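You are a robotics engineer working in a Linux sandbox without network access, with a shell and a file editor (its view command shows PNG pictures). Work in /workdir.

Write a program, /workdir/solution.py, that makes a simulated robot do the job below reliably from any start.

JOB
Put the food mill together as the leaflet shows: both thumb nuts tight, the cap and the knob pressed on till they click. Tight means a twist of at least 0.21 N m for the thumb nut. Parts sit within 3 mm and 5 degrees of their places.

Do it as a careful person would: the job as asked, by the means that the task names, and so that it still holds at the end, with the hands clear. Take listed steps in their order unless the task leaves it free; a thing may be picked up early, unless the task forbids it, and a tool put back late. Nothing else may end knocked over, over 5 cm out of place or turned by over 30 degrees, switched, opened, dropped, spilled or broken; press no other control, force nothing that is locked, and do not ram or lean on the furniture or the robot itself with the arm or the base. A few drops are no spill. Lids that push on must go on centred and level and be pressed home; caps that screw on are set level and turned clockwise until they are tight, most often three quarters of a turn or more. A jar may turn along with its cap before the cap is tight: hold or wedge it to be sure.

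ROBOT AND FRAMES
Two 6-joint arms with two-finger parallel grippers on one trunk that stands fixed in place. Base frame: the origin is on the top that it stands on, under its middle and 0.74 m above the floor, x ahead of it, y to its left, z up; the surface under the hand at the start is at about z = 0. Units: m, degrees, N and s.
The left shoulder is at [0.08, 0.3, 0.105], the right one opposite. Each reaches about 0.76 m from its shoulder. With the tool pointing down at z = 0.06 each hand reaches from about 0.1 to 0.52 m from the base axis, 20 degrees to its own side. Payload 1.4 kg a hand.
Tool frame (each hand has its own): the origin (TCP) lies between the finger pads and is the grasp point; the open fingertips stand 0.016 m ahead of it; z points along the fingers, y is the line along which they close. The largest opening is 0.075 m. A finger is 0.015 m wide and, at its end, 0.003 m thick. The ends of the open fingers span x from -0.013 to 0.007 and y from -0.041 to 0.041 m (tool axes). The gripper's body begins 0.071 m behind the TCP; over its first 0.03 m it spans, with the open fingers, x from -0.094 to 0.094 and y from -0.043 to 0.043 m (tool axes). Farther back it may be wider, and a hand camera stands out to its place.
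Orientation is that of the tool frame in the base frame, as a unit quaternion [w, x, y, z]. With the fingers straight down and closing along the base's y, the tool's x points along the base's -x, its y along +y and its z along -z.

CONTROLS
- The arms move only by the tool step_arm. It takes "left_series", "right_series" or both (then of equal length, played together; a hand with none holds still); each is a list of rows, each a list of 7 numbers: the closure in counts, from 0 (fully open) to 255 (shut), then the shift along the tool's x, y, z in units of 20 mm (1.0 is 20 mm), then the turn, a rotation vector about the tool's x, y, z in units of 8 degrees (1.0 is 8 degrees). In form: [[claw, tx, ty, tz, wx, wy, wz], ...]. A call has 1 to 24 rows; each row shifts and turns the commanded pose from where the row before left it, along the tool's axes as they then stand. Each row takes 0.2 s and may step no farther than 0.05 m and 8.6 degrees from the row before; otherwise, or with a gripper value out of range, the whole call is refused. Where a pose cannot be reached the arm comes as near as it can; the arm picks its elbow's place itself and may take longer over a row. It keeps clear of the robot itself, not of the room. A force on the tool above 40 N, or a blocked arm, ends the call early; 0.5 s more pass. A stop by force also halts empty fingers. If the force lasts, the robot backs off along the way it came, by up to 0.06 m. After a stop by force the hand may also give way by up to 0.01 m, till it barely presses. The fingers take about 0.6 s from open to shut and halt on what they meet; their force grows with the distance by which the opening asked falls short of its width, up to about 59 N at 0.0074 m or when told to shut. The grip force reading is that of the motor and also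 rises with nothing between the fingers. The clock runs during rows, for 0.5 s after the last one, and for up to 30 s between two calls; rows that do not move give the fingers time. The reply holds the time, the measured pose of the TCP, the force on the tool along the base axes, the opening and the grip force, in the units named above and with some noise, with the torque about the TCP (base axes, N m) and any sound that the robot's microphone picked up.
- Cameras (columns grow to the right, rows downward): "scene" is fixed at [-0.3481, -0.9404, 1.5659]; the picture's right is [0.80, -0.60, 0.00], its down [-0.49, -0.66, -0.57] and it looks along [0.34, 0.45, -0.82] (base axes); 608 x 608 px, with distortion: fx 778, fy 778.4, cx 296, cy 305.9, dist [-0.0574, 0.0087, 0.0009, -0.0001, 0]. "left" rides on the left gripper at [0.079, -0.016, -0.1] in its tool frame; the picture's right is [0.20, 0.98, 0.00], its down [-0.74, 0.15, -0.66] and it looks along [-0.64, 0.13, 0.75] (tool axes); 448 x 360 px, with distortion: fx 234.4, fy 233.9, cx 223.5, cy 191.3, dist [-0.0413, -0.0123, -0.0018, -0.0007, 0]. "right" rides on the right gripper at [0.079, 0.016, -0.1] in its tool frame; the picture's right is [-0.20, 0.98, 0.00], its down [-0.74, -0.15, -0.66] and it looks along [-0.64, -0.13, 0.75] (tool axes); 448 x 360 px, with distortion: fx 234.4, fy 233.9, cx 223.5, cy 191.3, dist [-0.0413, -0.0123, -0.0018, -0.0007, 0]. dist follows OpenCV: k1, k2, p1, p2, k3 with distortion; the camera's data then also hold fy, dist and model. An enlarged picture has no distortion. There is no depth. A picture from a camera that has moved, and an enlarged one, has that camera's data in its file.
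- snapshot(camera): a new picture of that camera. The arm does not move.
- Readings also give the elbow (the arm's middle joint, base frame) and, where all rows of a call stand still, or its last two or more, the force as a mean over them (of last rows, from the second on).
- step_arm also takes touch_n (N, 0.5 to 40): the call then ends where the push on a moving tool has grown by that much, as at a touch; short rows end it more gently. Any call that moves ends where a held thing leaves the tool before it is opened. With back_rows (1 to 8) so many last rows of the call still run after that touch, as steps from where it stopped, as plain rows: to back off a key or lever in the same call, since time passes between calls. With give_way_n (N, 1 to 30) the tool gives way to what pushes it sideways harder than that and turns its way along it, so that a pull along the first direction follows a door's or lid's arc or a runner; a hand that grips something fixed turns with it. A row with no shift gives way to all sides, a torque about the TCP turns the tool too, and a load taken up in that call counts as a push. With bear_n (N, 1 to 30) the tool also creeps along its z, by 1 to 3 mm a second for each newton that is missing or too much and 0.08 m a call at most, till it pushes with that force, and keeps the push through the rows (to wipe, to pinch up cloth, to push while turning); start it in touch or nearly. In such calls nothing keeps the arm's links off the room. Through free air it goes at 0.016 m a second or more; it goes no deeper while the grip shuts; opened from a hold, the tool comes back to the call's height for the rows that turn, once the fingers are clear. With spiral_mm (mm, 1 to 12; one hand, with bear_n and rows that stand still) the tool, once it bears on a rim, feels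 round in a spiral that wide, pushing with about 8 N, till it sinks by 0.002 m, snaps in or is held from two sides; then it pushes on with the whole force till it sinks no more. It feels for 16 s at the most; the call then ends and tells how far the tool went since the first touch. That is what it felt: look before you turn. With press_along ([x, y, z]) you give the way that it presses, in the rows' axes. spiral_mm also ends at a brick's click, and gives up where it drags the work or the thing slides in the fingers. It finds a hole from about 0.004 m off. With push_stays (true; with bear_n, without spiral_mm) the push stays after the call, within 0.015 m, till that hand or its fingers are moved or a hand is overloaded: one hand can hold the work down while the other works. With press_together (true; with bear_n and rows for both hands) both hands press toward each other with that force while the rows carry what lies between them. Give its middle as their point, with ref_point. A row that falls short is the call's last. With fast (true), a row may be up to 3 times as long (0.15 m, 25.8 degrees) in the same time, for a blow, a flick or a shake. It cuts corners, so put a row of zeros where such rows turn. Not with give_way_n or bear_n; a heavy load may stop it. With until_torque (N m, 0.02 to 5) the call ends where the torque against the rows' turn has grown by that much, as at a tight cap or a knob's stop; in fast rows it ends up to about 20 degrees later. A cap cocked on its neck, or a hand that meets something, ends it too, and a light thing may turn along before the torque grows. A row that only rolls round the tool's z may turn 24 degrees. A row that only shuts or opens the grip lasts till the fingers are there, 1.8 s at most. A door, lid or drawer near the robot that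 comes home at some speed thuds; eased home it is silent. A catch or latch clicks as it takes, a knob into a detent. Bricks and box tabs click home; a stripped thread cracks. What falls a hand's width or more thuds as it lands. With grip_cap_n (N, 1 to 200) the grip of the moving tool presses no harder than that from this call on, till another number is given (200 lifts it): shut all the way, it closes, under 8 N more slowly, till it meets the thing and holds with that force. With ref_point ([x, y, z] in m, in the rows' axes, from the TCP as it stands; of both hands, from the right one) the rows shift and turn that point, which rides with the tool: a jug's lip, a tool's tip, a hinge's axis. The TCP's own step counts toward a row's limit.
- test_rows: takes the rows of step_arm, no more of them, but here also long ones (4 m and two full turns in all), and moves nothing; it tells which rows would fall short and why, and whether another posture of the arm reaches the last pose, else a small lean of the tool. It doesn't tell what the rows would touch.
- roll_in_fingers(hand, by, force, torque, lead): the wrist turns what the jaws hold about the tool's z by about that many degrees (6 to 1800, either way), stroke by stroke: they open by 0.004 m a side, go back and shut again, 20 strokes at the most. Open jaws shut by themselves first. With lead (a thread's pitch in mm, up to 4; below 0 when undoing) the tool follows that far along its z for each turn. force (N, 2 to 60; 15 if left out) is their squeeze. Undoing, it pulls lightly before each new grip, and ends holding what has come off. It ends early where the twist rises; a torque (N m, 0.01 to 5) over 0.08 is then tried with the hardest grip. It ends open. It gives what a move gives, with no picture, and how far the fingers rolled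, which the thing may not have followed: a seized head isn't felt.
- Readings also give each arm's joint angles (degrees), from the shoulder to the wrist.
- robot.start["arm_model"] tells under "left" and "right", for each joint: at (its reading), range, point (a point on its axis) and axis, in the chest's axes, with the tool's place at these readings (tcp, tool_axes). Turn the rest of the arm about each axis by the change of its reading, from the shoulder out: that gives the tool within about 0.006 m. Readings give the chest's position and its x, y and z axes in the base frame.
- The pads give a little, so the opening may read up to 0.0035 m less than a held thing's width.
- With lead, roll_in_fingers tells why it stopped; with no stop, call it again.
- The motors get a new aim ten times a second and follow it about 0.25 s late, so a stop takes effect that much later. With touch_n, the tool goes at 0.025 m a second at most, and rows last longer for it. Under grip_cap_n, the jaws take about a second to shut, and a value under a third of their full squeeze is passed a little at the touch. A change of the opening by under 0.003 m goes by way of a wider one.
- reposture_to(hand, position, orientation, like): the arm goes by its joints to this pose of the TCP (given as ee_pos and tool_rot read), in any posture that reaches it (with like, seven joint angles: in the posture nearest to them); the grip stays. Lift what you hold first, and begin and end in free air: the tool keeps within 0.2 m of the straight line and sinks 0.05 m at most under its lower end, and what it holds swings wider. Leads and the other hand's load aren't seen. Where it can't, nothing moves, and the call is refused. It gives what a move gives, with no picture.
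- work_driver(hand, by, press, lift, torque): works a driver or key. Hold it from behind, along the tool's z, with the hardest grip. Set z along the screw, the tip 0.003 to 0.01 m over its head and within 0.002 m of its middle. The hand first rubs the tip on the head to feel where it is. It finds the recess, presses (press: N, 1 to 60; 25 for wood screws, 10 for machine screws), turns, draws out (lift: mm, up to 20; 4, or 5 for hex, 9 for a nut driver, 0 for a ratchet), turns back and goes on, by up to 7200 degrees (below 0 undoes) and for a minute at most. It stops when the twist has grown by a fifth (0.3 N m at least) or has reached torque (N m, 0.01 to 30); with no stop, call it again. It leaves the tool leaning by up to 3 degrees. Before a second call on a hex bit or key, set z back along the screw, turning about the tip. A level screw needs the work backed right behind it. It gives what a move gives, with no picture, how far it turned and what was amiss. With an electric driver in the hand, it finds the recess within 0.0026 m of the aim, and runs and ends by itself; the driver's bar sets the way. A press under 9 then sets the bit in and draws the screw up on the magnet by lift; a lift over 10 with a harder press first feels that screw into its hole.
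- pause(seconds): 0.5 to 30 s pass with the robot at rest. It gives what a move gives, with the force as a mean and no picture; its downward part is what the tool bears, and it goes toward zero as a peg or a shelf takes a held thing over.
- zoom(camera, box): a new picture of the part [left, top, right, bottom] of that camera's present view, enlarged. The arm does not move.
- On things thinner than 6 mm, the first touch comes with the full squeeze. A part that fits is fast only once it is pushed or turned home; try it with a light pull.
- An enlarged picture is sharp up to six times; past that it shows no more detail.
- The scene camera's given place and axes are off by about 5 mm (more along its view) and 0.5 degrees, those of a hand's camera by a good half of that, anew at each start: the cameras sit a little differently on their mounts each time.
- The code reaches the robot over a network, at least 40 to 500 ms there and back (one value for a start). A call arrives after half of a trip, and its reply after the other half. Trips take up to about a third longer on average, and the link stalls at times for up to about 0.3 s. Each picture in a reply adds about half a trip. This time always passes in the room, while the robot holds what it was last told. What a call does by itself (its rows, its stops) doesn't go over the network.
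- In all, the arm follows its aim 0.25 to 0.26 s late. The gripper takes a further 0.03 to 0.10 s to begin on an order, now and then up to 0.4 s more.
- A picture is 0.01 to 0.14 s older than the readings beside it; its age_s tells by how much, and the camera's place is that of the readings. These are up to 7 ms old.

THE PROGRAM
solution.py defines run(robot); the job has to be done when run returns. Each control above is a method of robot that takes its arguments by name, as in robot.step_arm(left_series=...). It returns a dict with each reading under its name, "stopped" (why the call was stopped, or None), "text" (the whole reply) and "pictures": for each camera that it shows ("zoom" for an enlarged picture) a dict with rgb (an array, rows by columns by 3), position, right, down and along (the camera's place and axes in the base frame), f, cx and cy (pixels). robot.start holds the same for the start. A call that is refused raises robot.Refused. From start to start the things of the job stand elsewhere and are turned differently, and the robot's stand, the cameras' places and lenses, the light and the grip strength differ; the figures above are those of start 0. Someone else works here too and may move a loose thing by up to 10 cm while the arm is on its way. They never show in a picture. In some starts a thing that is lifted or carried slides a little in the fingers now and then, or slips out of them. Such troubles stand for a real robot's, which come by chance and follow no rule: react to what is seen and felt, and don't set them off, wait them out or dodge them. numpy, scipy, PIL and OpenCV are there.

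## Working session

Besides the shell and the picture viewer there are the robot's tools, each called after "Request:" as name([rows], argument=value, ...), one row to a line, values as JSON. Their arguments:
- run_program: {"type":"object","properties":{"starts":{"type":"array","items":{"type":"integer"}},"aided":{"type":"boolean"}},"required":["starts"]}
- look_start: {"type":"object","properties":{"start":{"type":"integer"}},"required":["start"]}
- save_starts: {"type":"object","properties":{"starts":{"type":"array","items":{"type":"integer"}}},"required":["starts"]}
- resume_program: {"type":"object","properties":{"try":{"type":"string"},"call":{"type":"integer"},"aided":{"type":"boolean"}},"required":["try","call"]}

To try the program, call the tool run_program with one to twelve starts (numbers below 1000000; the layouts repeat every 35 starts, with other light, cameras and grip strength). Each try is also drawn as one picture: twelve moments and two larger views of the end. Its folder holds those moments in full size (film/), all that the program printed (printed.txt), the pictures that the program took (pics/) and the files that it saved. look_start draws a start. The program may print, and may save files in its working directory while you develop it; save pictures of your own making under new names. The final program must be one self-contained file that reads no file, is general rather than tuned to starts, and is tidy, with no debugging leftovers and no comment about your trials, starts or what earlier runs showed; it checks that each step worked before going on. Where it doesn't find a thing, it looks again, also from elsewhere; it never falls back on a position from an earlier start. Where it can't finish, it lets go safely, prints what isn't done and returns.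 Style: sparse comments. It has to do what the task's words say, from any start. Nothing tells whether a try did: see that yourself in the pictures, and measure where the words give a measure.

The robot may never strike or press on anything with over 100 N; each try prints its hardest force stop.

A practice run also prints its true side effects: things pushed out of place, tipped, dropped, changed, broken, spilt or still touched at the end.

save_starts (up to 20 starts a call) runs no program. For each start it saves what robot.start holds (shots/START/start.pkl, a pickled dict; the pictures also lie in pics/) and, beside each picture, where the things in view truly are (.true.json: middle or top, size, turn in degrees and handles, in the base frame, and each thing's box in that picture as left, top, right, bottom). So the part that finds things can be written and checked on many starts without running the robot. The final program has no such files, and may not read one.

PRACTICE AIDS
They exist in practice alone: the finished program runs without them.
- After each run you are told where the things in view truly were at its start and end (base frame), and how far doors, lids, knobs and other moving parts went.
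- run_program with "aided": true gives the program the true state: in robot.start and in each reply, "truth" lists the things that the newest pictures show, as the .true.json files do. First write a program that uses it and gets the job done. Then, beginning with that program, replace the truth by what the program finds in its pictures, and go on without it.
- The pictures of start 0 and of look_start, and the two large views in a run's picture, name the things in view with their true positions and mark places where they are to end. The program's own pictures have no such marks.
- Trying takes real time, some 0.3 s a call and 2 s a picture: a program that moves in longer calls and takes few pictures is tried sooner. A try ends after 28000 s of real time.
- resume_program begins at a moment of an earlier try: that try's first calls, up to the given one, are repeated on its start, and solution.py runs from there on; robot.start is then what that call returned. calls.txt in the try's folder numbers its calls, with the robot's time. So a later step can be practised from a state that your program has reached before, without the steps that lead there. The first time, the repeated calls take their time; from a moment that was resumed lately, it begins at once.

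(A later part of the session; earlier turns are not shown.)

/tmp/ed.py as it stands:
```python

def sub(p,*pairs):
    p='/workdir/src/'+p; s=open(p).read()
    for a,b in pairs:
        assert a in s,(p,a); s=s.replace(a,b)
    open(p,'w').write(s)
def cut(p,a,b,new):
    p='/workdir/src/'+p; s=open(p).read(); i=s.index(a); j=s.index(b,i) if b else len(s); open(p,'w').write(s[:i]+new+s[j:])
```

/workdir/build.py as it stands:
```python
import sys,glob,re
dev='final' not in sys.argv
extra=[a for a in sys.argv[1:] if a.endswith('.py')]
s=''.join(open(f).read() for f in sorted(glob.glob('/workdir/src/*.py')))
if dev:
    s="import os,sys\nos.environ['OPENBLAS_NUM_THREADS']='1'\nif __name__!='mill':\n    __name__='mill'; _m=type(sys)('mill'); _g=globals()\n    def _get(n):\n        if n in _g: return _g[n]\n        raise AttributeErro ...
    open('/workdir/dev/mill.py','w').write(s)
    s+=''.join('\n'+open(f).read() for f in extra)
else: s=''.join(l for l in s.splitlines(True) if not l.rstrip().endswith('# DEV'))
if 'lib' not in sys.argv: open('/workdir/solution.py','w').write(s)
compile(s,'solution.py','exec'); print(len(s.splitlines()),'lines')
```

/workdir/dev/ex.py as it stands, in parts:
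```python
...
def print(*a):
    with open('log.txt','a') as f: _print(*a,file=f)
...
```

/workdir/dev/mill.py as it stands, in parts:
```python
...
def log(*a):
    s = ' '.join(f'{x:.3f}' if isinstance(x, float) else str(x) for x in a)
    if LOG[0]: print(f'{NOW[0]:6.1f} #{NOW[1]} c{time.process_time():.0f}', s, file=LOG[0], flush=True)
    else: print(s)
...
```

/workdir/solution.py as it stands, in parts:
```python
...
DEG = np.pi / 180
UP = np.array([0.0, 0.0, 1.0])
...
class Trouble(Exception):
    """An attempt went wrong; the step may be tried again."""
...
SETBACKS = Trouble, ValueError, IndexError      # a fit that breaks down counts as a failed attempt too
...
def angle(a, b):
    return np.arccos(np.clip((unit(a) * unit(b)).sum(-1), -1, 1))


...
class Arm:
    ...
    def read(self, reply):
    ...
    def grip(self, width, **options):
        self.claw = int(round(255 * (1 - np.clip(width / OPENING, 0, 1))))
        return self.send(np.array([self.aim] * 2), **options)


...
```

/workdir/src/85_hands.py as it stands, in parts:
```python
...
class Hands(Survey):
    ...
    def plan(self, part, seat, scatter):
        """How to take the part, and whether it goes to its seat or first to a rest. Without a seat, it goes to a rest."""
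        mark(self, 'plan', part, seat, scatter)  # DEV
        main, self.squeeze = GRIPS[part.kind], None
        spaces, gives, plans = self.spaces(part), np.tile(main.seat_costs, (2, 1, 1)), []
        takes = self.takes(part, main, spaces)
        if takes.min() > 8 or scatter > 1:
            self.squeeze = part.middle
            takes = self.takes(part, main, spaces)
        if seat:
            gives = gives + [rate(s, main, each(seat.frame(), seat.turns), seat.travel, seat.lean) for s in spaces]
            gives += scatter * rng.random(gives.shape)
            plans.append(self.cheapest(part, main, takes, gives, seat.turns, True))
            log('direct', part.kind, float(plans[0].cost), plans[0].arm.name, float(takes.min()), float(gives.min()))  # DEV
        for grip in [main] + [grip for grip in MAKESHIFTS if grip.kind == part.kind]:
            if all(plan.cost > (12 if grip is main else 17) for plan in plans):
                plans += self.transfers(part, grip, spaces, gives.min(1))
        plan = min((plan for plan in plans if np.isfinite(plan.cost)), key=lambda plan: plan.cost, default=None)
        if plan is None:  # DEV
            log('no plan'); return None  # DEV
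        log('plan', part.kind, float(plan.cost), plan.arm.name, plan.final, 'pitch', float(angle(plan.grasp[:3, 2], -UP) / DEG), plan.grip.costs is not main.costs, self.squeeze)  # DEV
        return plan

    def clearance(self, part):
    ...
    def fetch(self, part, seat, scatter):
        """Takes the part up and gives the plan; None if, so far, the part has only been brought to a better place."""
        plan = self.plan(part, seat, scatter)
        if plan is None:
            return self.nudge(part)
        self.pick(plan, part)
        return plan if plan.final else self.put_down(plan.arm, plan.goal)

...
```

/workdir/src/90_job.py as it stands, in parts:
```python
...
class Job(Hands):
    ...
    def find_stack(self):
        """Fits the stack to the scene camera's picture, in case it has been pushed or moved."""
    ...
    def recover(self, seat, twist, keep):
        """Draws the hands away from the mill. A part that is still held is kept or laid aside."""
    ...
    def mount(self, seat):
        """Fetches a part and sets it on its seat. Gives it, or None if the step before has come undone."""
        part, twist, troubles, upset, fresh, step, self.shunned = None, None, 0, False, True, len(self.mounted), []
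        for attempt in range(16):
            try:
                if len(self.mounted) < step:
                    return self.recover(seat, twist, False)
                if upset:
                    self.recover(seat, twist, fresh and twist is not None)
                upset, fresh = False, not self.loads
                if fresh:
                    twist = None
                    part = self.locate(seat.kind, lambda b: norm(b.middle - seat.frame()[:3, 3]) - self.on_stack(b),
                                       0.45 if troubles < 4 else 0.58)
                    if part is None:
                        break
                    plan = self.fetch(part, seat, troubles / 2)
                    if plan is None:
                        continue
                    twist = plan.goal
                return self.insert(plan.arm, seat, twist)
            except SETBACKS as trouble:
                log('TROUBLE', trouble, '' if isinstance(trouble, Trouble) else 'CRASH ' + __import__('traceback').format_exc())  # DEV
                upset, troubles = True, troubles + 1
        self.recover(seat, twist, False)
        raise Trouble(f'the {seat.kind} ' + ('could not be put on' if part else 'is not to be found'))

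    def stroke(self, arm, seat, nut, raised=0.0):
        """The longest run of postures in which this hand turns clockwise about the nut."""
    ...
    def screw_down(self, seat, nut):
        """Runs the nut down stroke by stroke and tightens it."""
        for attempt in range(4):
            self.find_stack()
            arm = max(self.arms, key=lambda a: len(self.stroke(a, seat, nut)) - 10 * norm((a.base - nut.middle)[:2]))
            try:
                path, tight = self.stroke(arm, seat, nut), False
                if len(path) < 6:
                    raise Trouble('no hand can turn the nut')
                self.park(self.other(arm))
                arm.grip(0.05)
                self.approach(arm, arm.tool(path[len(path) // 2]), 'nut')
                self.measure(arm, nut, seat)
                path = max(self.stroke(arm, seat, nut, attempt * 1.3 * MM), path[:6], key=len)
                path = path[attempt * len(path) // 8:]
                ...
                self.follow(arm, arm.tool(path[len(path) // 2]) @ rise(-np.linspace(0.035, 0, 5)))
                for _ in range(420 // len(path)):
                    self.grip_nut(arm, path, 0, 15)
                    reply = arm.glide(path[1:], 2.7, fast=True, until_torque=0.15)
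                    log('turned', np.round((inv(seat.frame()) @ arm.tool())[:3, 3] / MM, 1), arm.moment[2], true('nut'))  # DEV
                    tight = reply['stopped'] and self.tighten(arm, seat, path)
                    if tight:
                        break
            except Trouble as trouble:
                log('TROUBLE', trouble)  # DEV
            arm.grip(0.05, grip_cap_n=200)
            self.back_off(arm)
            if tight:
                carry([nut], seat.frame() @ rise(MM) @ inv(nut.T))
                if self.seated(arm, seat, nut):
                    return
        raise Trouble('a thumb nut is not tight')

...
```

```bash
cd /workdir; cat src/10_geo.py src/30_vision.py | grep -v "# DEV$"; sed -n '1,/def send/p' src/40_arm.py | grep -v "# DEV$"
```

```text
"""Assembles the food mill.

Known shapes are fitted to the edges in the pictures. That calibrates both arms against the mill's
foot, finds the loose parts, and measures each held part against its seat before it is lowered.
"""
import copy
from collections import namedtuple
from contextlib import suppress

import cv2
import numpy as np
from scipy.spatial import cKDTree
from scipy.spatial.transform import Rotation

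cv2.setNumThreads(1)
MM = 0.001
DEG = np.pi / 180
UP = np.array([0.0, 0.0, 1.0])
norm = np.linalg.norm
rng = np.random.default_rng(0)


class Trouble(Exception):
    """An attempt went wrong; the step may be tried again."""


class Slip(Trouble):
    """The hand no longer holds its part."""


SETBACKS = Trouble, ValueError, IndexError      # a fit that breaks down counts as a failed attempt too


# ---------------------------------------------------------------- poses (4x4, any leading axes)

def shift(p):
    p = np.asarray(p, float)
    T = np.tile(np.eye(4), p.shape[:-1] + (1, 1))
    T[..., :3, 3] = p
    return T


def turn(axis, angle):
    T = np.tile(np.eye(4), np.shape(angle) + (1, 1))
    i, j = (axis + 1) % 3, (axis + 2) % 3
    T[..., i, i] = T[..., j, j] = np.cos(angle)
    T[..., j, i], T[..., i, j] = np.sin(angle), -np.sin(angle)
    return T


def rise(height):
    return shift(np.multiply.outer(height, UP))


def pose(R, p):
    T = shift(p)
    T[..., :3, :3] = R
    return T


def inv(T):
    if T.ndim == 2:
        return np.linalg.inv(T)
    R = np.swapaxes(T[..., :3, :3], -1, -2)
    return pose(R, -(R @ T[..., :3, 3:])[..., 0])


def move(T, P):
    P = np.asarray(P, float)
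    if P.ndim == 1:
        return T[..., :3, :3] @ P + T[..., :3, 3]
    return P @ np.swapaxes(T[..., :3, :3], -1, -2) + T[..., None, :3, 3]


def spin(rotvec, pivot=(0, 0, 0)):
    R = Rotation.from_rotvec(rotvec).as_matrix()
    return pose(R, pivot - R @ np.asarray(pivot, float))


def rotvec(T):
    return Rotation.from_matrix(T[..., :3, :3]).as_rotvec()


def unit(v):
    return v / (norm(v, axis=-1, keepdims=True) + 1e-12)


def angle(a, b):
    return np.arccos(np.clip((unit(a) * unit(b)).sum(-1), -1, 1))


def between(A, B, t):
    """Poses on the straight way from A to B."""
    R = Rotation.from_rotvec(np.multiply.outer(t, rotvec(B @ inv(A)))).as_matrix()
    return pose(R @ A[:3, :3], A[:3, 3] + np.multiply.outer(t, B[:3, 3] - A[:3, 3]))


def each(A, B):
    """All products of a pose from A and one from B."""
    return (A.reshape(-1, 1, 4, 4) @ B.reshape(1, -1, 4, 4)).reshape(-1, 4, 4)


def degrees(*args):
    return np.arange(*args) * DEG


# ---------------------------------------------------------------- fitting shapes to pictures

class Body:
    def __init__(self, mesh, T, kind=None, grip=None):
        self.mesh, self.T, self.kind, self.grip = mesh, T, kind, grip

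    @property
    def middle(self):
        return move(self.T, self.mesh.middle)


def camera_pose(picture):
    u, _, v = np.linalg.svd(np.c_[picture['right'], picture['down'], picture['along']])
    return pose(u @ v, picture['position'])


class View:
    """An undistorted picture, its camera's pose T, and the robot's own parts that may stand in the way."""
    known = None

    def __init__(self, picture):
        self.rgb, self.f = np.asarray(picture['rgb']), picture['f']
        self.centre = np.array([picture['cx'], picture['cy']])
        self.K = np.array([[self.f, 0, self.centre[0]], [0, self.f, self.centre[1]], [0, 0, 1]])
        if picture.get('dist') is not None:
            lens = self.K.copy()
            lens[1, 1] = picture['fy']
            self.rgb = cv2.undistort(self.rgb, lens, np.asarray(picture['dist']), None, self.K)
        self.size = np.array(self.rgb.shape[1::-1])
        self.T = camera_pose(picture)
        self.riders, self.screens, self.arm, self.q, self.maps = [], [], None, None, {}

    def pixel(self, P):
        return self.centre + self.f * P[..., :2] / np.maximum(P[..., 2:], MM)

    def project(self, P):
        return self.pixel(move(inv(self.T), P))

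    def shows(self, u, rim=3):
        return ((u > rim) & (u < self.size - 1 - rim)).all(-1)

    def obstacles(self, bodies):
        """Meshes with their poses in the camera's frame."""
        back = inv(self.T)
        return self.riders + [(b.mesh, back @ b.T) for b in self.screens + list(bodies)]

    def mask(self, obstacles):
        out = np.zeros(self.rgb.shape[:2], np.uint8)
        for mesh, M in obstacles:
            P = move(M, mesh.points)[mesh.faces[mesh.normals @ inv(M)[:3, 3] > mesh.levels]]
            for corners in np.round(self.pixel(P[P[..., 2].min(1) > 0.01]) * 8).astype(np.int32):
                cv2.fillConvexPoly(out, corners, 1, shift=3)
        return out

    def on_level(self, z):
        """The homography from (x, y) at this height to pixels."""
        M = inv(self.T)[:3]
        return self.K @ np.c_[M[:, :2], M[:, 2] * z + M[:, 3]]


def hidden(P, mesh, M, slack):
    """Which of these points, in the camera's frame, lie behind the mesh."""
    out, rays = np.zeros(len(P), bool), unit(P)
    middle = move(M, mesh.middle)
    near = np.flatnonzero(middle @ middle - (rays @ middle) ** 2 < mesh.radius ** 2)
    front = mesh.faces[mesh.normals @ inv(M)[:3, 3] - mesh.levels > 1e-6] if len(near) else []
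    if len(front):
        a, b, c = move(M, mesh.points)[front.T]
        sides = np.cross([b, c, a], [c, a, b])
        sides = (sides / (sides[0] * a).sum(1)[:, None]).astype(np.float32)
        a, b, c = sides @ (P[near] - slack * rays[near]).T.astype(np.float32)
        out[near] = ((np.minimum(np.minimum(a, b), c) >= -1e-6) & (a + b + c > 1)).any(0)
    return out


class Outline:
    """Samples along the edges that a body should show in a view."""

    def __init__(self, view, body, others=(), count=240):
        self.view, self.body = view, body
        mesh, M = body.mesh, inv(view.T) @ body.T
        front = (mesh.normals @ inv(M)[:3, 3] > mesh.levels)[mesh.flanks]
        rim = front[:, 0] != front[:, 1]
        shown = np.flatnonzero(rim | (mesh.sharp & front[:, 0]))
        a, b = move(M, mesh.points)[mesh.edges[shown].T]
        length = np.minimum(norm(view.pixel(a) - view.pixel(b), axis=1), 700) * (np.maximum(a, b)[:, 2] > 0.03)
        ends = np.cumsum(length)
        spacing = max(2.5, length.sum() / (8 * count))
        at = np.arange(1, length.sum(), spacing)
        k = np.searchsorted(ends, at)
        P = b[k] + ((ends[k] - at) / length[k])[:, None] * (a - b)[k]
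        keep = np.flatnonzero((P[:, 2] > 0.03) & view.shows(view.pixel(P)))
        if len(keep) > count:
            keep, spacing = keep[np.linspace(0, len(keep) - 1, count).astype(int)], spacing * len(keep) / count
        keep = keep[~hidden(P[keep], mesh, M, 0.4 * MM)]
        whole = len(keep)
        for other, N in view.obstacles(o for o in others if o is not body):
            if len(keep):
                keep = keep[~hidden(P[keep], other, N, 1.5 * MM)]
        self.share = len(keep) / max(whole, 1)
        P, k = P[keep], k[keep]
        self.points, self.u, self.rim = move(inv(M), P), view.pixel(P), rim[shown][k]
        self.ways, self.along = unit(b - a)[k] @ M[:3, :3], unit(view.pixel(P + 1e-3 * (b - a)[k]) - self.u)
        self.across = self.along[:, ::-1] * [1, -1]
        self.fine = view.f * MM / np.median(P[:, 2]) if len(P) else 1.0      # pixels per mm
        self.length = len(P) * spacing / self.fine

    def __len__(self):
        return len(self.u)

    def seek(self, reach, image):
        """Notes the strongest colour steps across each sample."""
        offsets = np.arange(-int(reach) - 3, int(reach) + 4)
        line = self.u[:, None] + offsets[:, None] * self.across[:, None]
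        profile = sum(cv2.remap(image, (line + side * self.along[:, None]).astype(np.float32), None, cv2.INTER_LINEAR,
                                borderMode=cv2.BORDER_REPLICATE).astype(np.float32) for side in (-1.3, 0, 1.3))
        profile = profile.reshape(len(self), len(offsets), -1)
        step = norm(2 * (profile[:, 3:-1] - profile[:, 1:-3]) + (profile[:, 4:] - profile[:, :-4]) / 2, axis=2) / 18
        left, mid, right = step[:, :-2], step[:, 1:-1], step[:, 2:]
        peaks = np.where((mid >= left) & (mid > right) & (mid > 2.2), mid, 0)
        best = np.arange(len(self))[:, None], np.argsort(-peaks, axis=1)[:, :4]
        exact = offsets[3:-3] + (left - right) / 2 / np.minimum(left - 2 * mid + right, -1e-6)
        strength = peaks[best]
        self.found = np.where(strength > 0, exact[best], 1e3)
        self.trust = np.minimum(strength / 10, 1) * np.sqrt(strength / (strength[:, :1] + 1e-9))

    def misfit(self, scale):
        """Each sample's distance to its likeliest edge, its weight, and its slope over a twist of the body."""
        view, W = self.view, move(self.body.T, self.points)
        P = move(inv(view.T), W)
        gaps = self.found - ((view.pixel(P) - self.u) * self.across).sum(1)[:, None]
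        weights = self.trust / (1 + (gaps / scale) ** 2) ** 2
        best = np.arange(len(P)), weights.argmax(1)
        slope = view.f / P[:, 2:] * np.c_[self.across, -(self.across * P[:, :2]).sum(1) / P[:, 2]] @ view.T[:3, :3].T
        return gaps[best], weights[best], np.c_[slope, np.cross(W, slope)]

    def agreement(self):
        slack = max(1.5, 0.45 * self.fine)
        gaps, weights, _ = self.misfit(slack)
        return np.minimum(3 * weights, 1) * (abs(gaps) < slack)


class Freedom:
    """Unknowns that move views or bodies. Each member has a basis from the unknowns to its twist in the base frame."""

    def __init__(self, bases, spread, x=None):
        self.bases, self.spread = bases, np.asarray(spread, float)
        self.x = np.zeros(len(self.spread)) if x is None else x.copy()


def loose(members, pivot, slide, tilt, axes=np.eye(3)):
    """Lets the members move as one, by about so many mm along and degrees about the axes."""
    basis = np.block([[axes, np.cross(pivot, axes.T).T], [np.zeros((3, 3)), axes]])
    spread = np.r_[np.broadcast_to(slide, 3) * MM, np.broadcast_to(tilt, 3) * DEG]
    return Freedom({member: basis for member in members}, spread)


def depth_free(view, point):
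    """Lets the camera slide toward the point, so that a slight error in a shape's size is not taken for depth."""
    return Freedom({view: np.r_[unit(point - view.T[:3, 3]), 0, 0, 0][:, None]}, [8 * MM])


def align(pairs, freedoms, reaches, others=(), paint=None, count=240, pixels=False):
    """Moves what is free till the bodies' outlines lie on the views' edges. reaches: in mm, or in pixels."""
    ends = np.cumsum([0] + [len(f.x) for f in freedoms])
    bases = {}
    for f, a, b in zip(freedoms, ends, ends[1:]):
        for member, basis in f.bases.items():
            bases.setdefault(member, np.zeros((6, ends[-1])))[:, a:b] = basis
    x, prior = np.concatenate([f.x for f in freedoms]), np.concatenate([f.spread for f in freedoms]) ** -2
    for reach in reaches:
        outlines = [o for o in (Outline(view, body, others, count) for view, body in pairs) if len(o) > 3]
        for o in outlines:
            o.reach = reach if pixels else max(reach * o.fine, 3)
            o.seek(o.reach, paint(o.view, o.body) if paint else o.view.rgb)
        for share in (0.7, 0.5, 0.35, 0.25):
            H, g = np.diag(prior), -prior * x
            for o in outlines:
                scale = max(share * o.reach, 0.9)
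                gaps, weights, J = o.misfit(scale)
                B = np.zeros((6, len(x))) + bases.get(o.body, 0) - bases.get(o.view, 0)
                Jw = J.T * weights / scale ** 2
                H, g = H + B.T @ (Jw @ J) @ B, g + B.T @ (Jw @ gaps)
            step = np.linalg.solve(H, g)
            x += step
            for member, basis in bases.items():
                twist, at = basis @ step, member.T[:3, 3]
                member.T = shift(twist[:3] + np.cross(twist[3:], at)) @ spin(twist[3:], at) @ member.T
    for f, a, b in zip(freedoms, ends, ends[1:]):
        f.x = x[a:b]
    return outlines


def agreement(outlines):
    return np.concatenate([o.agreement() for o in outlines]).mean() if outlines else 0.0


def edge_maps(view, coarse):
    """Edge strength in eight directions, in the picture shrunk by this factor.

    Where the view has a mask of what is known, that counts for nothing, and the rest only as far as it stands out.
    """
    if coarse not in view.maps:
        image = cv2.GaussianBlur(view.rgb.astype(np.float32), (0, 0), 0.5 * coarse + 0.3)
        image = cv2.resize(image, None, fx=1 / coarse, fy=1 / coarse)
        gx, gy = cv2.Sobel(image, -1, 1, 0, scale=1 / 8), cv2.Sobel(image, -1, 0, 1, scale=1 / 8)
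        xx, xy, yy = (gx * gx).sum(2), (gx * gy).sum(2), (gy * gy).sum(2)
        steep, way = np.sqrt(xx + yy), np.arctan2(2 * xy, xx - yy) / 2
        strength = 255 * steep / (steep + 3) * steep / (cv2.dilate(steep, np.ones((3, 3))) + 1e-3)
        maps = [np.uint8(strength * np.cos(way - k * np.pi / 8) ** 6) for k in range(8)]
        maps = [np.maximum(m, cv2.dilate(m, np.ones((3, 3))) // 4 * 3) for m in maps]
        if view.known is not None:
            fresh = cv2.resize(view.known, image.shape[1::-1], interpolation=cv2.INTER_NEAREST) == 0
            maps = [np.uint8(np.clip(50 + fresh * (m - cv2.blur(np.float32(m), (13, 13))), 0, 255)) for m in maps]
        view.maps[coarse] = np.array(maps)
    return view.maps[coarse]


SIDES = unit(np.c_[turn(2, np.arange(240) * 2.39996)[:, :2, 0], np.tan(np.arcsin(np.linspace(-0.995, 0.995, 240)))])


def contour(mesh, side):
    """Points on the edges that the mesh shows to this side, and the edges' directions."""
    if side not in mesh.contours:
        eye = mesh.middle + 0.25 * SIDES[side]
        front = (mesh.normals @ eye > mesh.levels)[mesh.flanks]
        a, b = mesh.points[mesh.edges[(front[:, 0] != front[:, 1]) | (mesh.sharp & front[:, 0])].T]
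        length = norm(np.cross(b - a, SIDES[side]), axis=1)
        at = np.linspace(0.003, 0.997, 160) * length.sum()
        k = np.searchsorted(np.cumsum(length), at)
        P = b[k] + ((np.cumsum(length)[k] - at) / length[k])[:, None] * (a - b)[k]
        keep = np.flatnonzero(~hidden(P - eye, mesh, shift(-eye), 0.4 * MM))
        keep = keep[np.linspace(0, len(keep) - 1, 48).astype(int)]
        mesh.contours[side] = P[keep], unit(b - a)[k[keep]]
    return mesh.contours[side]


def tally(view, P, ways, shifts, grain, covered=None):
    """For each set of edge points (base frame) and each shift: how much of it lies on edges, to about this grain."""
    middle = P[0].mean(0)
    coarse = int(np.clip(np.round(grain * view.f / norm(view.T[:3, 3] - middle) / 1.3), 1, 8))
    maps = edge_maps(view, coarse)
    if covered is not None:
        maps = np.where(cv2.resize(np.uint8(covered), maps.shape[:0:-1], interpolation=cv2.INTER_NEAREST), np.uint8(50), maps)
    u = view.project(P)
    along = view.project(P + MM * ways) - u
    ways = np.round(np.arctan2(along[..., 0], -along[..., 1]) * 8 / np.pi).astype(np.int32) % 8
    steps = np.round((view.project(middle + shifts) - view.project(middle)) / coarse).astype(np.int32).clip(-99, 99)
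    rim = 2 * abs(steps).max() + 2
    maps = np.pad(maps, ((0, 0), (rim, rim), (rim, rim)), constant_values=50)
    _, rows, columns = maps.shape
    u = np.clip(np.round((u + 0.5) / coarse - 0.5) + rim, rim // 2, [columns - rim // 2 - 1, rows - rim // 2 - 1]).astype(np.int32)
    at, steps = (ways * rows + u[..., 1]) * columns + u[..., 0], steps[:, 1] * columns + steps[:, 0]
    total = np.zeros((len(P), len(steps)), np.uint16)
    for point in at.T:
        total += maps.take(point[:, None] + steps)
    return total / np.float32(255 * at.shape[1])


def votes(view, mesh, poses, shifts, grain, covered=None):
    """The tally for a mesh in each of these poses."""
    sides, which = np.unique(((move(inv(poses), view.T[:3, 3]) - mesh.middle) @ SIDES.T).argmax(1), return_inverse=True)
    P, ways = np.swapaxes([contour(mesh, side) for side in sides], 0, 1)[:, which]
    return tally(view, move(poses, P), move(poses, P + ways) - move(poses, P), shifts, grain, covered)


def best_step(bodies, views, others, shifts, grain, motions=np.eye(4)[None], caution=1.0):
    """The motion and shift after which the bodies' outlines lie best on the views' edges; small ones are preferred."""
    outlines = [o for o in (Outline(view, body, others, 90) for view in views for body in bodies) if len(o) > 5]
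    total = np.ones((len(motions), len(shifts)))
    for o in outlines:
        poses = motions @ o.body.T
        total += len(o) * tally(o.view, move(poses, o.points), o.ways @ np.swapaxes(poses[:, :3, :3], 1, 2), shifts, grain)
    total *= 1 - caution * (22 * norm(shifts, axis=1) + 0.25 * norm(rotvec(motions), axis=1)[:, None])
    m, k = np.unravel_index(total.argmax(), total.shape)
    return shift(shifts[k]) @ motions[m]


def carry(members, motion):
    for member in members:
        member.T = motion @ member.T


def lattice(reach, step, heights=(0,)):
    """Shifts within a disc, at each of these heights."""
    line = np.arange(-round(reach / step), round(reach / step) + 1) * step
    return np.array([[x, y, z] for x in line for y in line for z in heights if np.hypot(x, y) < reach + step / 2])


def find_spin(part, views, reach):
    """Turns a part about its own axis, by so many degrees at most, till its trims lie on the views' edges."""
    if part.kind == 'nut':
        shifts = lattice(1.5 * MM, 0.5 * MM)
        part.mesh = max(NUTS, key=lambda mesh: sum(votes(view, mesh, part.T[None], shifts @ view.T[:3, :3].T, 0.5 * MM).max()
                                                   for view in views))
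    elif part.kind in TRIMS and reach:
        spins = degrees(-reach, reach + 0.1, 0.75)
        score = sum(votes(view, TRIMS[part.kind], part.T @ turn(2, spins), lattice(MM, MM), 1.3 * MM, view.mask(view.obstacles(())))
                    for view in views)
        part.T = part.T @ turn(2, spins[(score.max(1) * (1 - 0.06 * abs(spins))).argmax()])


# ---------------------------------------------------------------- arms

LOW = np.array([-148, -88, 24, -88, -88, -118]) * DEG      # the elbow is kept from stretching out
HIGH = np.array([148, 118, 175, 88, 88, 118]) * DEG
BAND = np.array([0.3, 0.45, 0.5, 0.5, 0.4, 0.4]) * DEG      # by how much friction makes the joints trail
DOWN = turn(1, np.pi)
ZEROED = np.array([0, 25, 76, 79, 0, 0]) * DEG              # the posture in which the read position is about right
DOUBT = np.r_[np.array([0.7, 0.9, 1.1, 2, 2, 2.7]) * DEG, [3.5 * MM] * 3]
OPENING = 0.075
# Links as rods (mm): the frame that carries one, its ends, its radius.
LIMBS = [(0, (0, 0, -100), (0, 0, -50), 33), (0, (21, -1, -2), (21, 1, -2), 43), (1, (0, 0, 30), (0, 0, 264), 38),
         (2, (0, 0, 0), (45, 0, 50), 48), (2, (45, 0, 55), (245, 0, 60), 34), (3, (48, 0, -74), (-8, 0, -74), 36),
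         (3, (0, 0, 0), (0, 0, -40), 38)]
MAST = [((0, 0, -20), (0, 0, 15), 48), ((0, 0, 15), (-5, 0, 65), 38), ((0, 0, 50), (-135, 0, 520), 22)]
LINKS = [Mesh(*[rod(a, b, r, ends=r / 2) for frame, a, b, r in LIMBS if frame == k]) for k in range(4)]


def to_segment(P, a, b):
    t = np.clip(((P - a) * (b - a)).sum(-1) / ((b - a) ** 2).sum(-1), 0, 1)
    return norm(P - a - t[..., None] * (b - a), axis=-1)


class Arm:
    """One arm. q are its true joint angles: the readings plus the calibrated offsets."""

    def __init__(self, robot, name, report):
        self.robot, self.name, self.report = robot, name, report
        self.side = 1 if name == 'left' else -1
        start = robot.start
        joints = start['arm_model'][name]['point']
        self.base = np.round(np.add(start['chest position'], [*joints[0][:2], joints[1][2]]), 3)
        self.errors, self.offset, self.drift = np.zeros(9), np.zeros(6), np.zeros(3)
        self.claw, self.hands, self.parked = 0, {}, np.array([self.side * 25, -38, 112, 80, 0, 0]) * DEG
        self.read(start)
        self.aim, self.adrift, self.rows = self.reading.copy(), True, 0
        self.given_lens = inv(self.chain(self.reading)[-1]) @ camera_pose(start['pictures'][name])
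        self.lens = self.given_lens.copy()

    def chain(self, q):
        """The frames of column, upper arm, forearm, wrist and tool."""
        column = shift(self.base + self.drift) @ turn(2, q[..., 0])
        upper = column @ shift([0.02, 0, 0]) @ turn(1, q[..., 1])
        fore = upper @ rise(0.264) @ turn(1, q[..., 2] - np.pi / 2)
        wrist = fore @ shift([0.245, 0, 0.06]) @ turn(1, q[..., 3] - np.pi / 2)
        tool = wrist @ rise(-0.074) @ turn(0, -q[..., 4]) @ turn(2, -q[..., 5]) @ shift([-0.044, 0, -0.1663]) @ DOWN
        return column, upper, fore, wrist, tool

    def tool(self, q=None):
        return self.chain(self.q if q is None else q)[-1]

    def solve(self, T):
        """Joint angles for tool poses; NaN where out of reach."""
        x, y, z = np.moveaxis(move(T, [-0.044, 0, -0.1663]) - self.base - self.drift, -1, 0)
        swing = np.arctan2(y, x)
        M = turn(2, -swing) @ T @ DOWN
        pitch = np.arctan2(M[..., 0, 2], M[..., 2, 2])
        u, v, fore = np.hypot(x, y) - 0.02 + 0.074 * np.sin(pitch), z + 0.074 * np.cos(pitch), np.hypot(0.245, 0.06)
        cosine = (u * u + v * v - 0.264 ** 2 - fore ** 2) / (2 * 0.264 * fore)
        bend = np.arccos(np.where(abs(cosine) < 1, cosine, np.nan))
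        shoulder = np.arctan2(u, v) - np.arctan2(fore * np.sin(bend), 0.264 + fore * np.cos(bend))
        elbow = bend + np.arctan2(0.06, 0.245)
        return np.stack([swing, shoulder, elbow, pitch + np.pi - shoulder - elbow,
                         np.arcsin(np.clip(M[..., 1, 2], -1, 1)), np.arctan2(-M[..., 1, 0], M[..., 1, 1])], -1)

    def leeway(self, q):
        """Degrees to the nearest joint limit. The wrist has to stay ahead of the column, too."""
        q = q - self.offset
        upper, fore, wrist = np.moveaxis(np.cumsum(q[..., 1:4], -1), -1, 0)
        ahead = 0.264 * np.sin(upper) + 0.245 * np.sin(fore) - 0.06 * np.cos(fore) + 0.074 * np.sin(wrist)
        return np.nan_to_num(np.minimum(np.minimum(q - LOW, HIGH - q).min(-1), 4 * (ahead - 0.02)) / DEG, nan=-90)

    def lean(self, T, pivots, most, hinges=None):
        """Joint angles for tool poses that lean outward about the pivots as little as they must, and that lean."""
        axes = np.cross(unit((T[:, :3, 3] - self.base) * [1, 1, 0]), UP)
        if hinges is not None:
            axes = hinges * np.where((hinges * axes).sum(1) < 0, -1, 1)[:, None]
        q, leans, k = np.full((len(T), 6), np.nan), np.full(len(T), np.inf), np.arange(len(T))
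        for lean in np.arange(0, most + 0.1, 2 if len(T) > 60 else 0.5):
            if len(k):
                R = Rotation.from_rotvec(lean * DEG * axes[k]).as_matrix()
                found = self.solve(shift(pivots[k]) @ pose(R, 0 * pivots[k]) @ shift(-pivots[k]) @ T[k])
                good = self.leeway(found) > 0.8
                q[k[good]], leans[k[good]], k = found[good], lean, k[~good]
        return q, leans

    def sway(self, q):
        """The twist that each of the arm's errors gives the tool."""
        nudges = 1e-5 * np.eye(6)
        steps = self.tool(q + nudges) @ inv(self.tool(q))
        back = (self.tool(ZEROED + nudges) - self.tool(ZEROED))[:, :3, 3]
        return np.c_[np.c_[steps[:, :3, 3] - back, rotvec(steps)].T / 1e-5, np.eye(6, 3)]

    def correct(self, errors):
        """errors: the joints' offsets, and the tool's shift in the zeroed posture."""
        self.errors, self.offset = errors, errors[:6]
        self.drift = errors[6:] - (self.tool(ZEROED + self.offset) - self.tool(ZEROED))[:3, 3]

    def hand(self, width=None):
        mm = int(round((self.width if width is None else width) / MM))
        if mm not in self.hands:
            self.hands[mm] = gripper(mm, self.side)
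        return self.hands[mm]

    def bodies(self):
        return [Body(mesh, T) for mesh, T in zip(LINKS + [self.hand()], self.chain(self.q))]

    def limbs(self, q):
        frames = self.chain(q)
        return [(move(frames[k], np.multiply(a, MM)), move(frames[k], np.multiply(b, MM)), r * MM) for k, a, b, r in LIMBS]

    def pedestal(self):
        """The rod around the arm's foot plate that the robot's own guard keeps the hands out of."""
        return (*(self.base + self.drift + np.array([[5, -74, -62], [5, 74, -62]]) * MM), 33 * MM)

    def balls(self, q, width=OPENING):
        """Spheres that cover the hand at this opening: centres and radii."""
        y = width / MM / 2
        half = np.array([[-4, max(y + 16.5, 32), -64, 16], [-73, 39, -67, 36], [-4, y + 4.5, -27, 17], [0, y - 0.5, 10, 12]])
        spots = np.vstack([[80, -20 * self.side, -109, 21], [40, -10 * self.side, -112, 12], [-40, 0, -117, 38],
                           [-44, 0, -166, 40], half, half * [1, -1, 1, 1]]) * MM
        return move(self.tool(q), spots[:, :3]), spots[:, 3]

    @property
    def q(self):
        return self.reading + self.offset

    def read(self, reply):
        name, sign = self.name, -self.side
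        j = reply[name + '_joint angles']
        q = np.array([sign * j[0], j[1], j[3], j[4], sign * (j[5] - 90), sign * j[6]]) * DEG
        self.reading = self.solve(pose(self.chain(q)[-1][:3, :3], reply[name + '_ee_pos'] + self.drift))
        if not abs(self.reading - q).max() < DEG:
            self.reading = q
        self.width = max(reply[name + '_gripper_width'], 0.0)
        self.force, self.moment = np.array(reply[name + '_ft_force']), np.array(reply[name + '_moment'])

    def call(self, control, **args):
        try:
            reply = getattr(self.robot, control)(**args)
        except self.robot.Refused as refusal:
            raise Trouble(f'the robot refused a move ({refusal})') from None
        self.report(reply)
        return reply

    def series(self, aims):
        poses = self.chain(np.vstack([self.aim, aims]))[-1]
        steps = inv(poses[:-1]) @ poses[1:]
        rows = np.c_[steps[:, :3, 3] / 0.02, rotvec(steps) / (8 * DEG)].tolist()
        return {self.name + '_series': [[self.claw, *row] for row in rows]}

    def allows(self, path):
        """Whether the robot's own guard lets the arm through these postures."""
        try:
            return 'short' not in self.robot.test_rows(**self.series(path - self.offset))['text']
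        except self.robot.Refused:
            return True

    def send(self, aims, **options):
```

```bash
cd /workdir; python - <<'EOF'
exec(open('/tmp/ed.py').read())
sub('90_job.py',
("""        \"\"\"Runs the nut down stroke by stroke and tightens it.\"\"\"
        for attempt in range(4):
            self.find_stack()
""","""        \"\"\"Runs the nut down stroke by stroke and tightens it.\"\"\"
        for attempt in range(4):
            tight, reason = False, 'it does not come down on the bridge'
            self.find_stack()
"""),
("path, tight = self.stroke(arm, seat, nut), False","path = self.stroke(arm, seat, nut)"),
("""            except Trouble as trouble:
                log('TROUBLE', trouble)  # DEV
""","""            except SETBACKS as trouble:
                log('TROUBLE', trouble, '' if isinstance(trouble, Trouble) else 'CRASH ' + __import__('traceback').format_exc())  # DEV
                reason = trouble
"""),
("raise Trouble('a thumb nut is not tight')","raise Trouble(f'a thumb nut is not tight ({reason})')"),
("""        part, twist, troubles, upset, fresh, step, self.shunned = None, None, 0, False, True, len(self.mounted), []
""","""        twist, troubles, upset, fresh, reason = None, 0, False, True, 'it cannot be grasped'
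        step, self.shunned = len(self.mounted), []
"""),
("""                    if part is None:
                        break
                    plan = self.fetch(part, seat""","""                    if part is None:
                        reason = 'it is not to be found'
                        break
                    plan = self.fetch(part, seat"""),
("upset, troubles = True, troubles + 1","upset, troubles, reason = True, troubles + 1, trouble"),
("raise Trouble(f'the {seat.kind} ' + ('could not be put on' if part else 'is not to be found'))","raise Trouble(f'the {seat.kind} could not be put on ({reason})')"),
("""                except SETBACKS as trouble:
                    log('TROUBLE', trouble, '' if isinstance(trouble, Trouble) else 'CRASH ' + __import__('traceback').format_exc())  # DEV
                    self.recover(None""","""                except SETBACKS:
                    log('TROUBLE', sys.exc_info()[1], '' if isinstance(sys.exc_info()[1], Trouble) else 'CRASH ' + __import__('traceback').format_exc())  # DEV
                    self.recover(None"""))
sub('85_hands.py',("""        plan = min((plan for plan in plans if np.isfinite(plan.cost)), key=lambda plan: plan.cost, default=None)
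        if plan is None:  # DEV
            log('no plan'); return None  # DEV
        log('plan', part.kind, float(plan.cost), plan.arm.name, plan.final, 'pitch', float(angle(plan.grasp[:3, 2], -UP) / DEG), plan.grip.costs is not main.costs, self.squeeze)  # DEV
        return plan
""","""        plans = [plan for plan in plans if np.isfinite(plan.cost)]
        plan = min(plans, key=lambda plan: plan.cost, default=None)  # DEV
        log('no plan') if plan is None else log('plan', part.kind, float(plan.cost), plan.arm.name, plan.final, 'pitch', float(angle(plan.grasp[:3, 2], -UP) / DEG), plan.grip.costs is not main.costs, self.squeeze)  # DEV
        return min(plans, key=lambda plan: plan.cost, default=None)
"""))
EOF
python build.py final; cat > dev/unused.py <<'EOF'
import ast,re,collections
src=open('/workdir/solution.py').read(); T=ast.parse(src)
words=collections.Counter(re.findall(r'[A-Za-z_]\w*',src))
loads=collections.Counter(n.id for n in ast.walk(T) if isinstance(n,ast.Name) and isinstance(n.ctx,ast.Load))
attrs=collections.Counter(n.attr for n in ast.walk(T) if isinstance(n,ast.Attribute) and isinstance(n.ctx,ast.Load))
for n in ast.walk(T):
    if isinstance(n,(ast.FunctionDef,ast.ClassDef)) and not n.name.startswith('__') and not loads[n.name]+attrs[n.name]: print('unused def',n.name,n.lineno)
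    if isinstance(n,ast.Attribute) and isinstance(n.ctx,ast.Store) and not attrs[n.attr]: print('unused attr',n.attr,n.lineno)
    if isinstance(n,ast.FunctionDef):
        L={m.id for m in ast.walk(n) if isinstance(m,ast.Name) and isinstance(m.ctx,ast.Load)}
        S={m.id for m in ast.walk(n) if isinstance(m,ast.Name) and isinstance(m.ctx,ast.Store)}|{a.arg for a in n.args.args}|{h.name for h in ast.walk(n) if isinstance(h,ast.ExceptHandler) and h.name}
        for x in S-L-{'_','self'}: print('unused local',x,'in',n.name,n.lineno)
for n in T.body:
    for m in ast.walk(n) if isinstance(n,ast.Assign) else ():
        if isinstance(m,ast.Name) and isinstance(m.ctx,ast.Store) and not loads[m.id]: print('unused global',m.id,m.lineno)
import builtins
stored={n.id for n in ast.walk(T) if isinstance(n,ast.Name) and isinstance(n.ctx,ast.Store)}|{n.name for n in ast.walk(T) if isinstance(n,(ast.FunctionDef,ast.ClassDef,ast.ExceptHandler))}|{a.arg for a in ast.walk(T) if isinstance(a,ast.arg)}|{a.asname or a.name for a in ast.walk(T) if isinstance(a,ast.alias)}
print('undefined',set(loads)-stored-set(dir(builtins)))
EOF
python dev/unused.py; cat /tmp/dry1.txt | tail -12 | cut -c1-160; cat dev/dry.py | head -60; env | grep -i "thread\|blas"
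```

```text
2570 lines
unused local total in find_foot 1088
unused local kind in look_around 1751
unused local views in look_closely 1764
unused local before in check_hold 2065
unused local fit in find_stack 2154
unused local before in measure 2192
unused local attempt in lower 2323
unused local attempt in mount 2421
unused attr rim 347
undefined set()
Traceback (most recent call last):
  File "/workdir/dev/dry.py", line 68, in <module>
    S,R=load(n); out=[]; c0=time.process_time()
        ~~~~^^^
  File "/workdir/dev/dry.py", line 60, in load
    f=sorted(glob.glob(f'/workdir/runs/*_start{n}/cp_*_step_.pkl') or glob.glob(f'/workdir/runs/*_start{n}/cp_*_step0.pkl'))[-1]
      ~~~~~~~~~~~~~~~~~~~~~~~~~~~~~~~~~~~~~~~~~~~~~~~~~~~~~~~~~~~~~~~~~~~~~~~~~~~~~~~~~~~~~~~~~~~~~~~~~~~~~~~~~~~~~~~~~~~~~~^^^^
IndexError: list index out of range
import sys; sys.path.insert(0,'/workdir/dev')
import mill; from mill import *
L=[]; mill.log=lambda *a:L.append(a) or (V and print(*a))
V='-v' in sys.argv
class Dry:
    class Refused(Exception): pass
    def __init__(s,S): s.S=S; s.q={a.name:a.reading.copy() for a in S.arms}; s.cmd=dict(s.q); s.w={a.name:.075 for a in S.arms}; s.t=0; s.n=0; s.kind=None; s.strokes=0; s.width=None
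    def reply(s,stopped=None,heard=None):
        r=dict(stopped=stopped,text='',heard=heard); s.n+=1; s.t+=.3
        for a in s.S.arms:
            q=s.q[a.name]; j=q/DEG; g=-a.side
            r.update({a.name+'_joint angles':[g*j[0],j[1],0,j[2],j[3],g*j[4]+90,g*j[5]],a.name+'_ee_pos':a.chain(q)[-1][:3,3]-a.drift,a.name+'_gripper_width':s.w[a.name],a.name+'_ft_force':[0,0,0],a.name+'_moment':[0,0,0]})
        return r
    def step_arm(s,fast=False,until_torque=None,grip_cap_n=None,**k):
        (key,rows),=k.items(); a=next(a for a in s.S.arms if key.startswith(a.name)); T=a.chain(s.cmd[a.name])[-1]; m=3 if fast else 1
        assert 0<len(rows)<=24
        for r in rows:
            assert norm(r[1:4])*.02<=.05*m and norm(r[4:])*8<=8.6*m,r
            T=T@pose(Rotation.from_rotvec(np.array(r[4:])*8*DEG).as_matrix(),np.array(r[1:4])*.02)
            s.cmd[a.name]=c=a.solve(T); old=s.q[a.name]; s.q[a.name]=np.clip(old,c-BAND,c+BAND)
            if '-c' in sys.argv and s.seat and a in s.S.loads:
                P,P0=(move(inv(s.seat.frame())@a.tool(q+a.offset)@s.S.loads[a].T,s.seat.mouths)-s.seat.mouths*[0,0,1] for q in (s.q[a.name],old))
                e=min(norm((P-s.seat.mouths*w)[:,:2]-np.array([1.4,-1.0])*MM,axis=1).max() for w in (1,-1)); h=s.seat.travel
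                if 1.3*MM<e<0.02 and P[:,2].max()<h and P0[:,2].max()>h-MM: s.q[a.name]=a.solve(rise(h-P[:,2].max())@a.chain(s.q[a.name])[-1])
        assert not np.isnan(s.q[a.name]).any(); s.t+=.2*len(rows)+.5
        s.w[a.name]=(s.width or GRIPS[s.kind].width) if rows[-1][0]==255 else .075*(1-rows[-1][0]/255)
        if until_torque:
            s.strokes+=len(rows)
            if s.strokes>100: s.strokes=0; s.cmd[a.name]=s.q[a.name]; return s.reply('torque')
        return s.reply(heard='snap' if s.seat and s.kind in('cap','knob') and a in s.S.loads and s.S.height(a,s.seat)<0 else None)
    def test_rows(s,**k): return dict(text='')
    def reposture_to(s,hand,position,orientation,like):
        a=next(a for a in s.S.arms if a.name==hand); s.cmd[hand]=c=a.solve(pose(Rotation.from_quat(np.roll(orientation,-1)).as_matrix(),position+a.drift)); s.q[hand]=np.clip(s.q[hand],c-BAND,c+BAND); s.t+=1; s.rep=getattr(s,'rep',0)+1; return s.reply()
mill.best_step=lambda *a,**k:np.eye(4); mill.align=lambda *a,**k:[]; mill.agreement=lambda o:1.0
def snap(S,arm,box=None):
    v=copy.copy(S.wholes[arm]); v.T=arm.tool()@arm.lens if arm else S.scene_fix@v.T; v.arm=arm; v.flags=None; S.robot.t+=.3; S.robot.pics+=1; return v
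Job.snap=snap; Job.tint=lambda S,v:v; Job.likeness=lambda *a:1.0; Job.carve=lambda S,v:S.tidy(); Job.guesses=lambda *a:[]
Job.recognise=lambda S,kind,poses,*a:(Body(SHAPES[kind],poses[0],kind),1.0)
def seated(S,arm,seat,part,bottom=0):
    S.measure(arm,part,seat); carry([part],rise(bottom-S.offset(seat,part)[1].mean())); return True
Job.seated=seated
t0=Job.tighten; Job.tighten=lambda *a:t0(*a) or True
p0=Job.put_down
def put_down(S,arm,goal):
    p0(S,arm,goal); b=S.parts[-1]
    S.robot.width=None
    if goal[2,2]>.4: b.T=shift([*goal[:2,3],S.floor.ravel()[cells(goal[:3,3])]])@turn(2,np.arctan2(goal[1,0],goal[0,0]))
Job.put_down=put_down
l0=Job.let_go
def let_go(S,arm):
    b=l0(S,arm)
    if S.robot.seat and b.kind in('cap','knob') and S.on_stack(b): carry([b],rise(-S.offset(S.robot.seat,b)[1].mean()))
    return b
Job.let_go=let_go
k0=Job.pick
def pick(S,plan,part): S.robot.width=plan.grip.width; k0(S,plan,part)
Job.pick=pick; mill.find_spin=lambda *a:None
import os
def load(n):
    f=sorted(glob.glob(f'/workdir/runs/*_start{n}/cp_*_step_.pkl') or glob.glob(f'/workdir/runs/*_start{n}/cp_*_step0.pkl'))[-1]
```

```bash
cd /workdir; cat src/60_sight.py src/70_survey.py | grep -v "# DEV$" | grep -n '"""\|#' | cut -c1-170; sed -n '/def get_bearings/,$p' src/70_survey.py | grep -v "# DEV$"; grep -n "#\|\"\"\"" src/50_space.py src/20_shapes.py | cut -c1-170
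```

```text
3:# ---------------------------------------------------------------- looking
6:    """Masks of the board's green and the foot's red."""
12:    """The image laid out on the grid's cells at this height; 0 outside the view."""
22:    """The cameras, their calibration, and the moves that looking takes."""
48:        """Around a part in a tight spot, the clutter is taken at its lowest likely height."""
56:        """A picture from this arm's camera (None: the scene camera), enlarged if a box is given."""
76:        """How much of the place around the point the robot leaves open to a camera with this pose."""
83:        """An enlarged picture around the point; None if that is out of view."""
94:        """Takes a free way to this posture; False if there is none."""
111:        """One leg of a way; False if the robot's own guard ends it early."""
122:        """Free postures whose camera has the point in the open part of its picture."""
142:        """Pictures from high up, all round the arm's own base."""
152:        """The pose at which the foot covers most red and its board most green."""
174:        """Finds where the camera truly sits from the fingers in its pictures."""
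191:        """Fits joint offsets, scene camera and foot to all these views. rounds: lists of reaches in pixels."""
226:        """Draws the arm back, turned away from the other one."""
230:# ---------------------------------------------------------------- finding the parts
236:    """Attitudes with these tilts toward all sides, about a step apart, each at these spins (degrees)."""
247:# Per kind: its tint and, for each way to lie, the blot that it makes (height, half length, radius in mm) and its attitudes.
262:FLIPS = {kind: rise(z * MM) @ DOWN @ rise(-z * MM) for kind, z in dict(nut=11, cap=8, knob=26).items()}       # look-alike poses
267:    """Red over green, blue over green and brightness, as logarithms."""
278:    """How well a view shows this point: its pixels per mm there, 0 if hidden."""
287:    """Knows where the parts lie and how high everything else is."""
306:        """Sorts the view's pixels by colour."""
323:        """Lowers the clutter wherever bare ground was seen through the air."""
335:        """Takes what is known out of the clutter. Nothing is taken to rise steeply from open ground."""
345:        """The ground that these bodies hide."""
350:        """Pictures that together show the spots from several sides. seen: the cameras that looked before."""
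382:        """Per cell: the share of the views that show this flag at this height over the ground."""
394:        """Places and bearings at which most views show such a blot amid bare ground."""
414:        """How well the views bear the body out, by its edges and by its tint."""
426:        """Fits the body to copies of the views; reaches in mm."""
433:        """The views that show such a part here best, from different sides."""
443:        """The likeliest poses for a part that lies near this place, with their votes."""
459:        """The best fit that starts from one of these poses, and its likeness. Of good fits, that which explains most edges wins."""
477:        """Finds so many parts of a kind that are not known yet."""
508:        """Random poses in which a part might come to rest around this place."""
525:        """Finds a fallen part by its edges alone, however it lies and on whatever. Gives the best fit and its likeness."""
536:            """Less than 1 for poses that sink into what stands there or float over it."""
574:        """Calibrates the arms and finds the parts."""
    def get_bearings(self):
        """Calibrates the arms and finds the parts."""
        self.rise_from_start()
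        views = []
        for bearings in ((-80, -50, -20, 10, 40, 68), (-65, -35, -5, 25, 55, 85)):
            for arm in self.arms:
                self.park(self.other(arm))
                own = self.sweep(arm, bearings)
                self.calibrate_lens(arm, own)
                views += own
                self.park(arm)
            views.append(self.snap(None))
            if self.find_foot(views):
                break
        else:
            raise Trouble('the foot of the mill is not to be seen')
        self.calibrate(views, [(40, 28), (20, 14), (7, 4)])
        self.sample_wood(views)
        self.carve([self.tint(view) for view in views])
        for arm in self.arms:
            views += self.tour(arm, self.spots(), 11, [view.T for view in views if view.arm])
            self.park(arm)
        if self.calibrate(views, [(16, 10), (7, 5), (4, 3)]) < 0.4:
            raise Trouble('the arms could not be calibrated')
        self.unseen = np.maximum(self.unseen, np.float32(0.16))
        self.take_stock(views)
        self.ceiling = 0.0
src/50_space.py:3:# ---------------------------------------------------------------- free space
src/50_space.py:6:FROM_CELL = np.array([[0, CELL, CORNER[0]], [CELL, 0, CORNER[1]], [0, 0, 1]])     # (column, row) to (x, y)
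src/50_space.py:28:    """What an arm has to keep clear of: a height map of the room, and the robot itself."""
src/50_space.py:44:        """Per pose: the least height of the dots over all that lies within the margin of them."""
src/50_space.py:54:        """Per posture: how far hand, forearm and load stay from the rest of the robot."""
src/50_space.py:70:        """Which postures keep the margin (sideways; under: downward). load: a body posed in the tool's frame."""
src/50_space.py:87:        """Which eyes have a free line to within this distance of the point."""
src/50_space.py:94:        """Joint angles to pass through on a free way to the goal, or None. The margin grows with the distance from both ends."""
src/50_space.py:95:        arm, start, growth, headroom = self.arm, self.arm.q, 0.22, 1.6 if load else 1.0       # a moving arm sags
src/50_space.py:145:    """Random postures to look from, with the camera's pose for each."""
src/20_shapes.py:3:# ---------------------------------------------------------------- shapes (mm; origin under the middle)
src/20_shapes.py:28:        """Points all over the surface, about a step apart."""
src/20_shapes.py:92:    """One finger in the tool's frame; pad: only the part whose edges show clearly."""
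src/20_shapes.py:101:    """The whole hand at this opening (mm)."""
src/20_shapes.py:116:        for lobes in 14.4 + 0.52 * np.cos(np.add.outer(range(4), range(48)) * np.pi / 2)]      # one for each phase of the lobes
src/20_shapes.py:139:TRIMS = {'hopper': Mesh(*EARS), 'paddle': Mesh(blade(0), blade(180)), 'crank': SHAPES['crank']}     # what shows a spin
```

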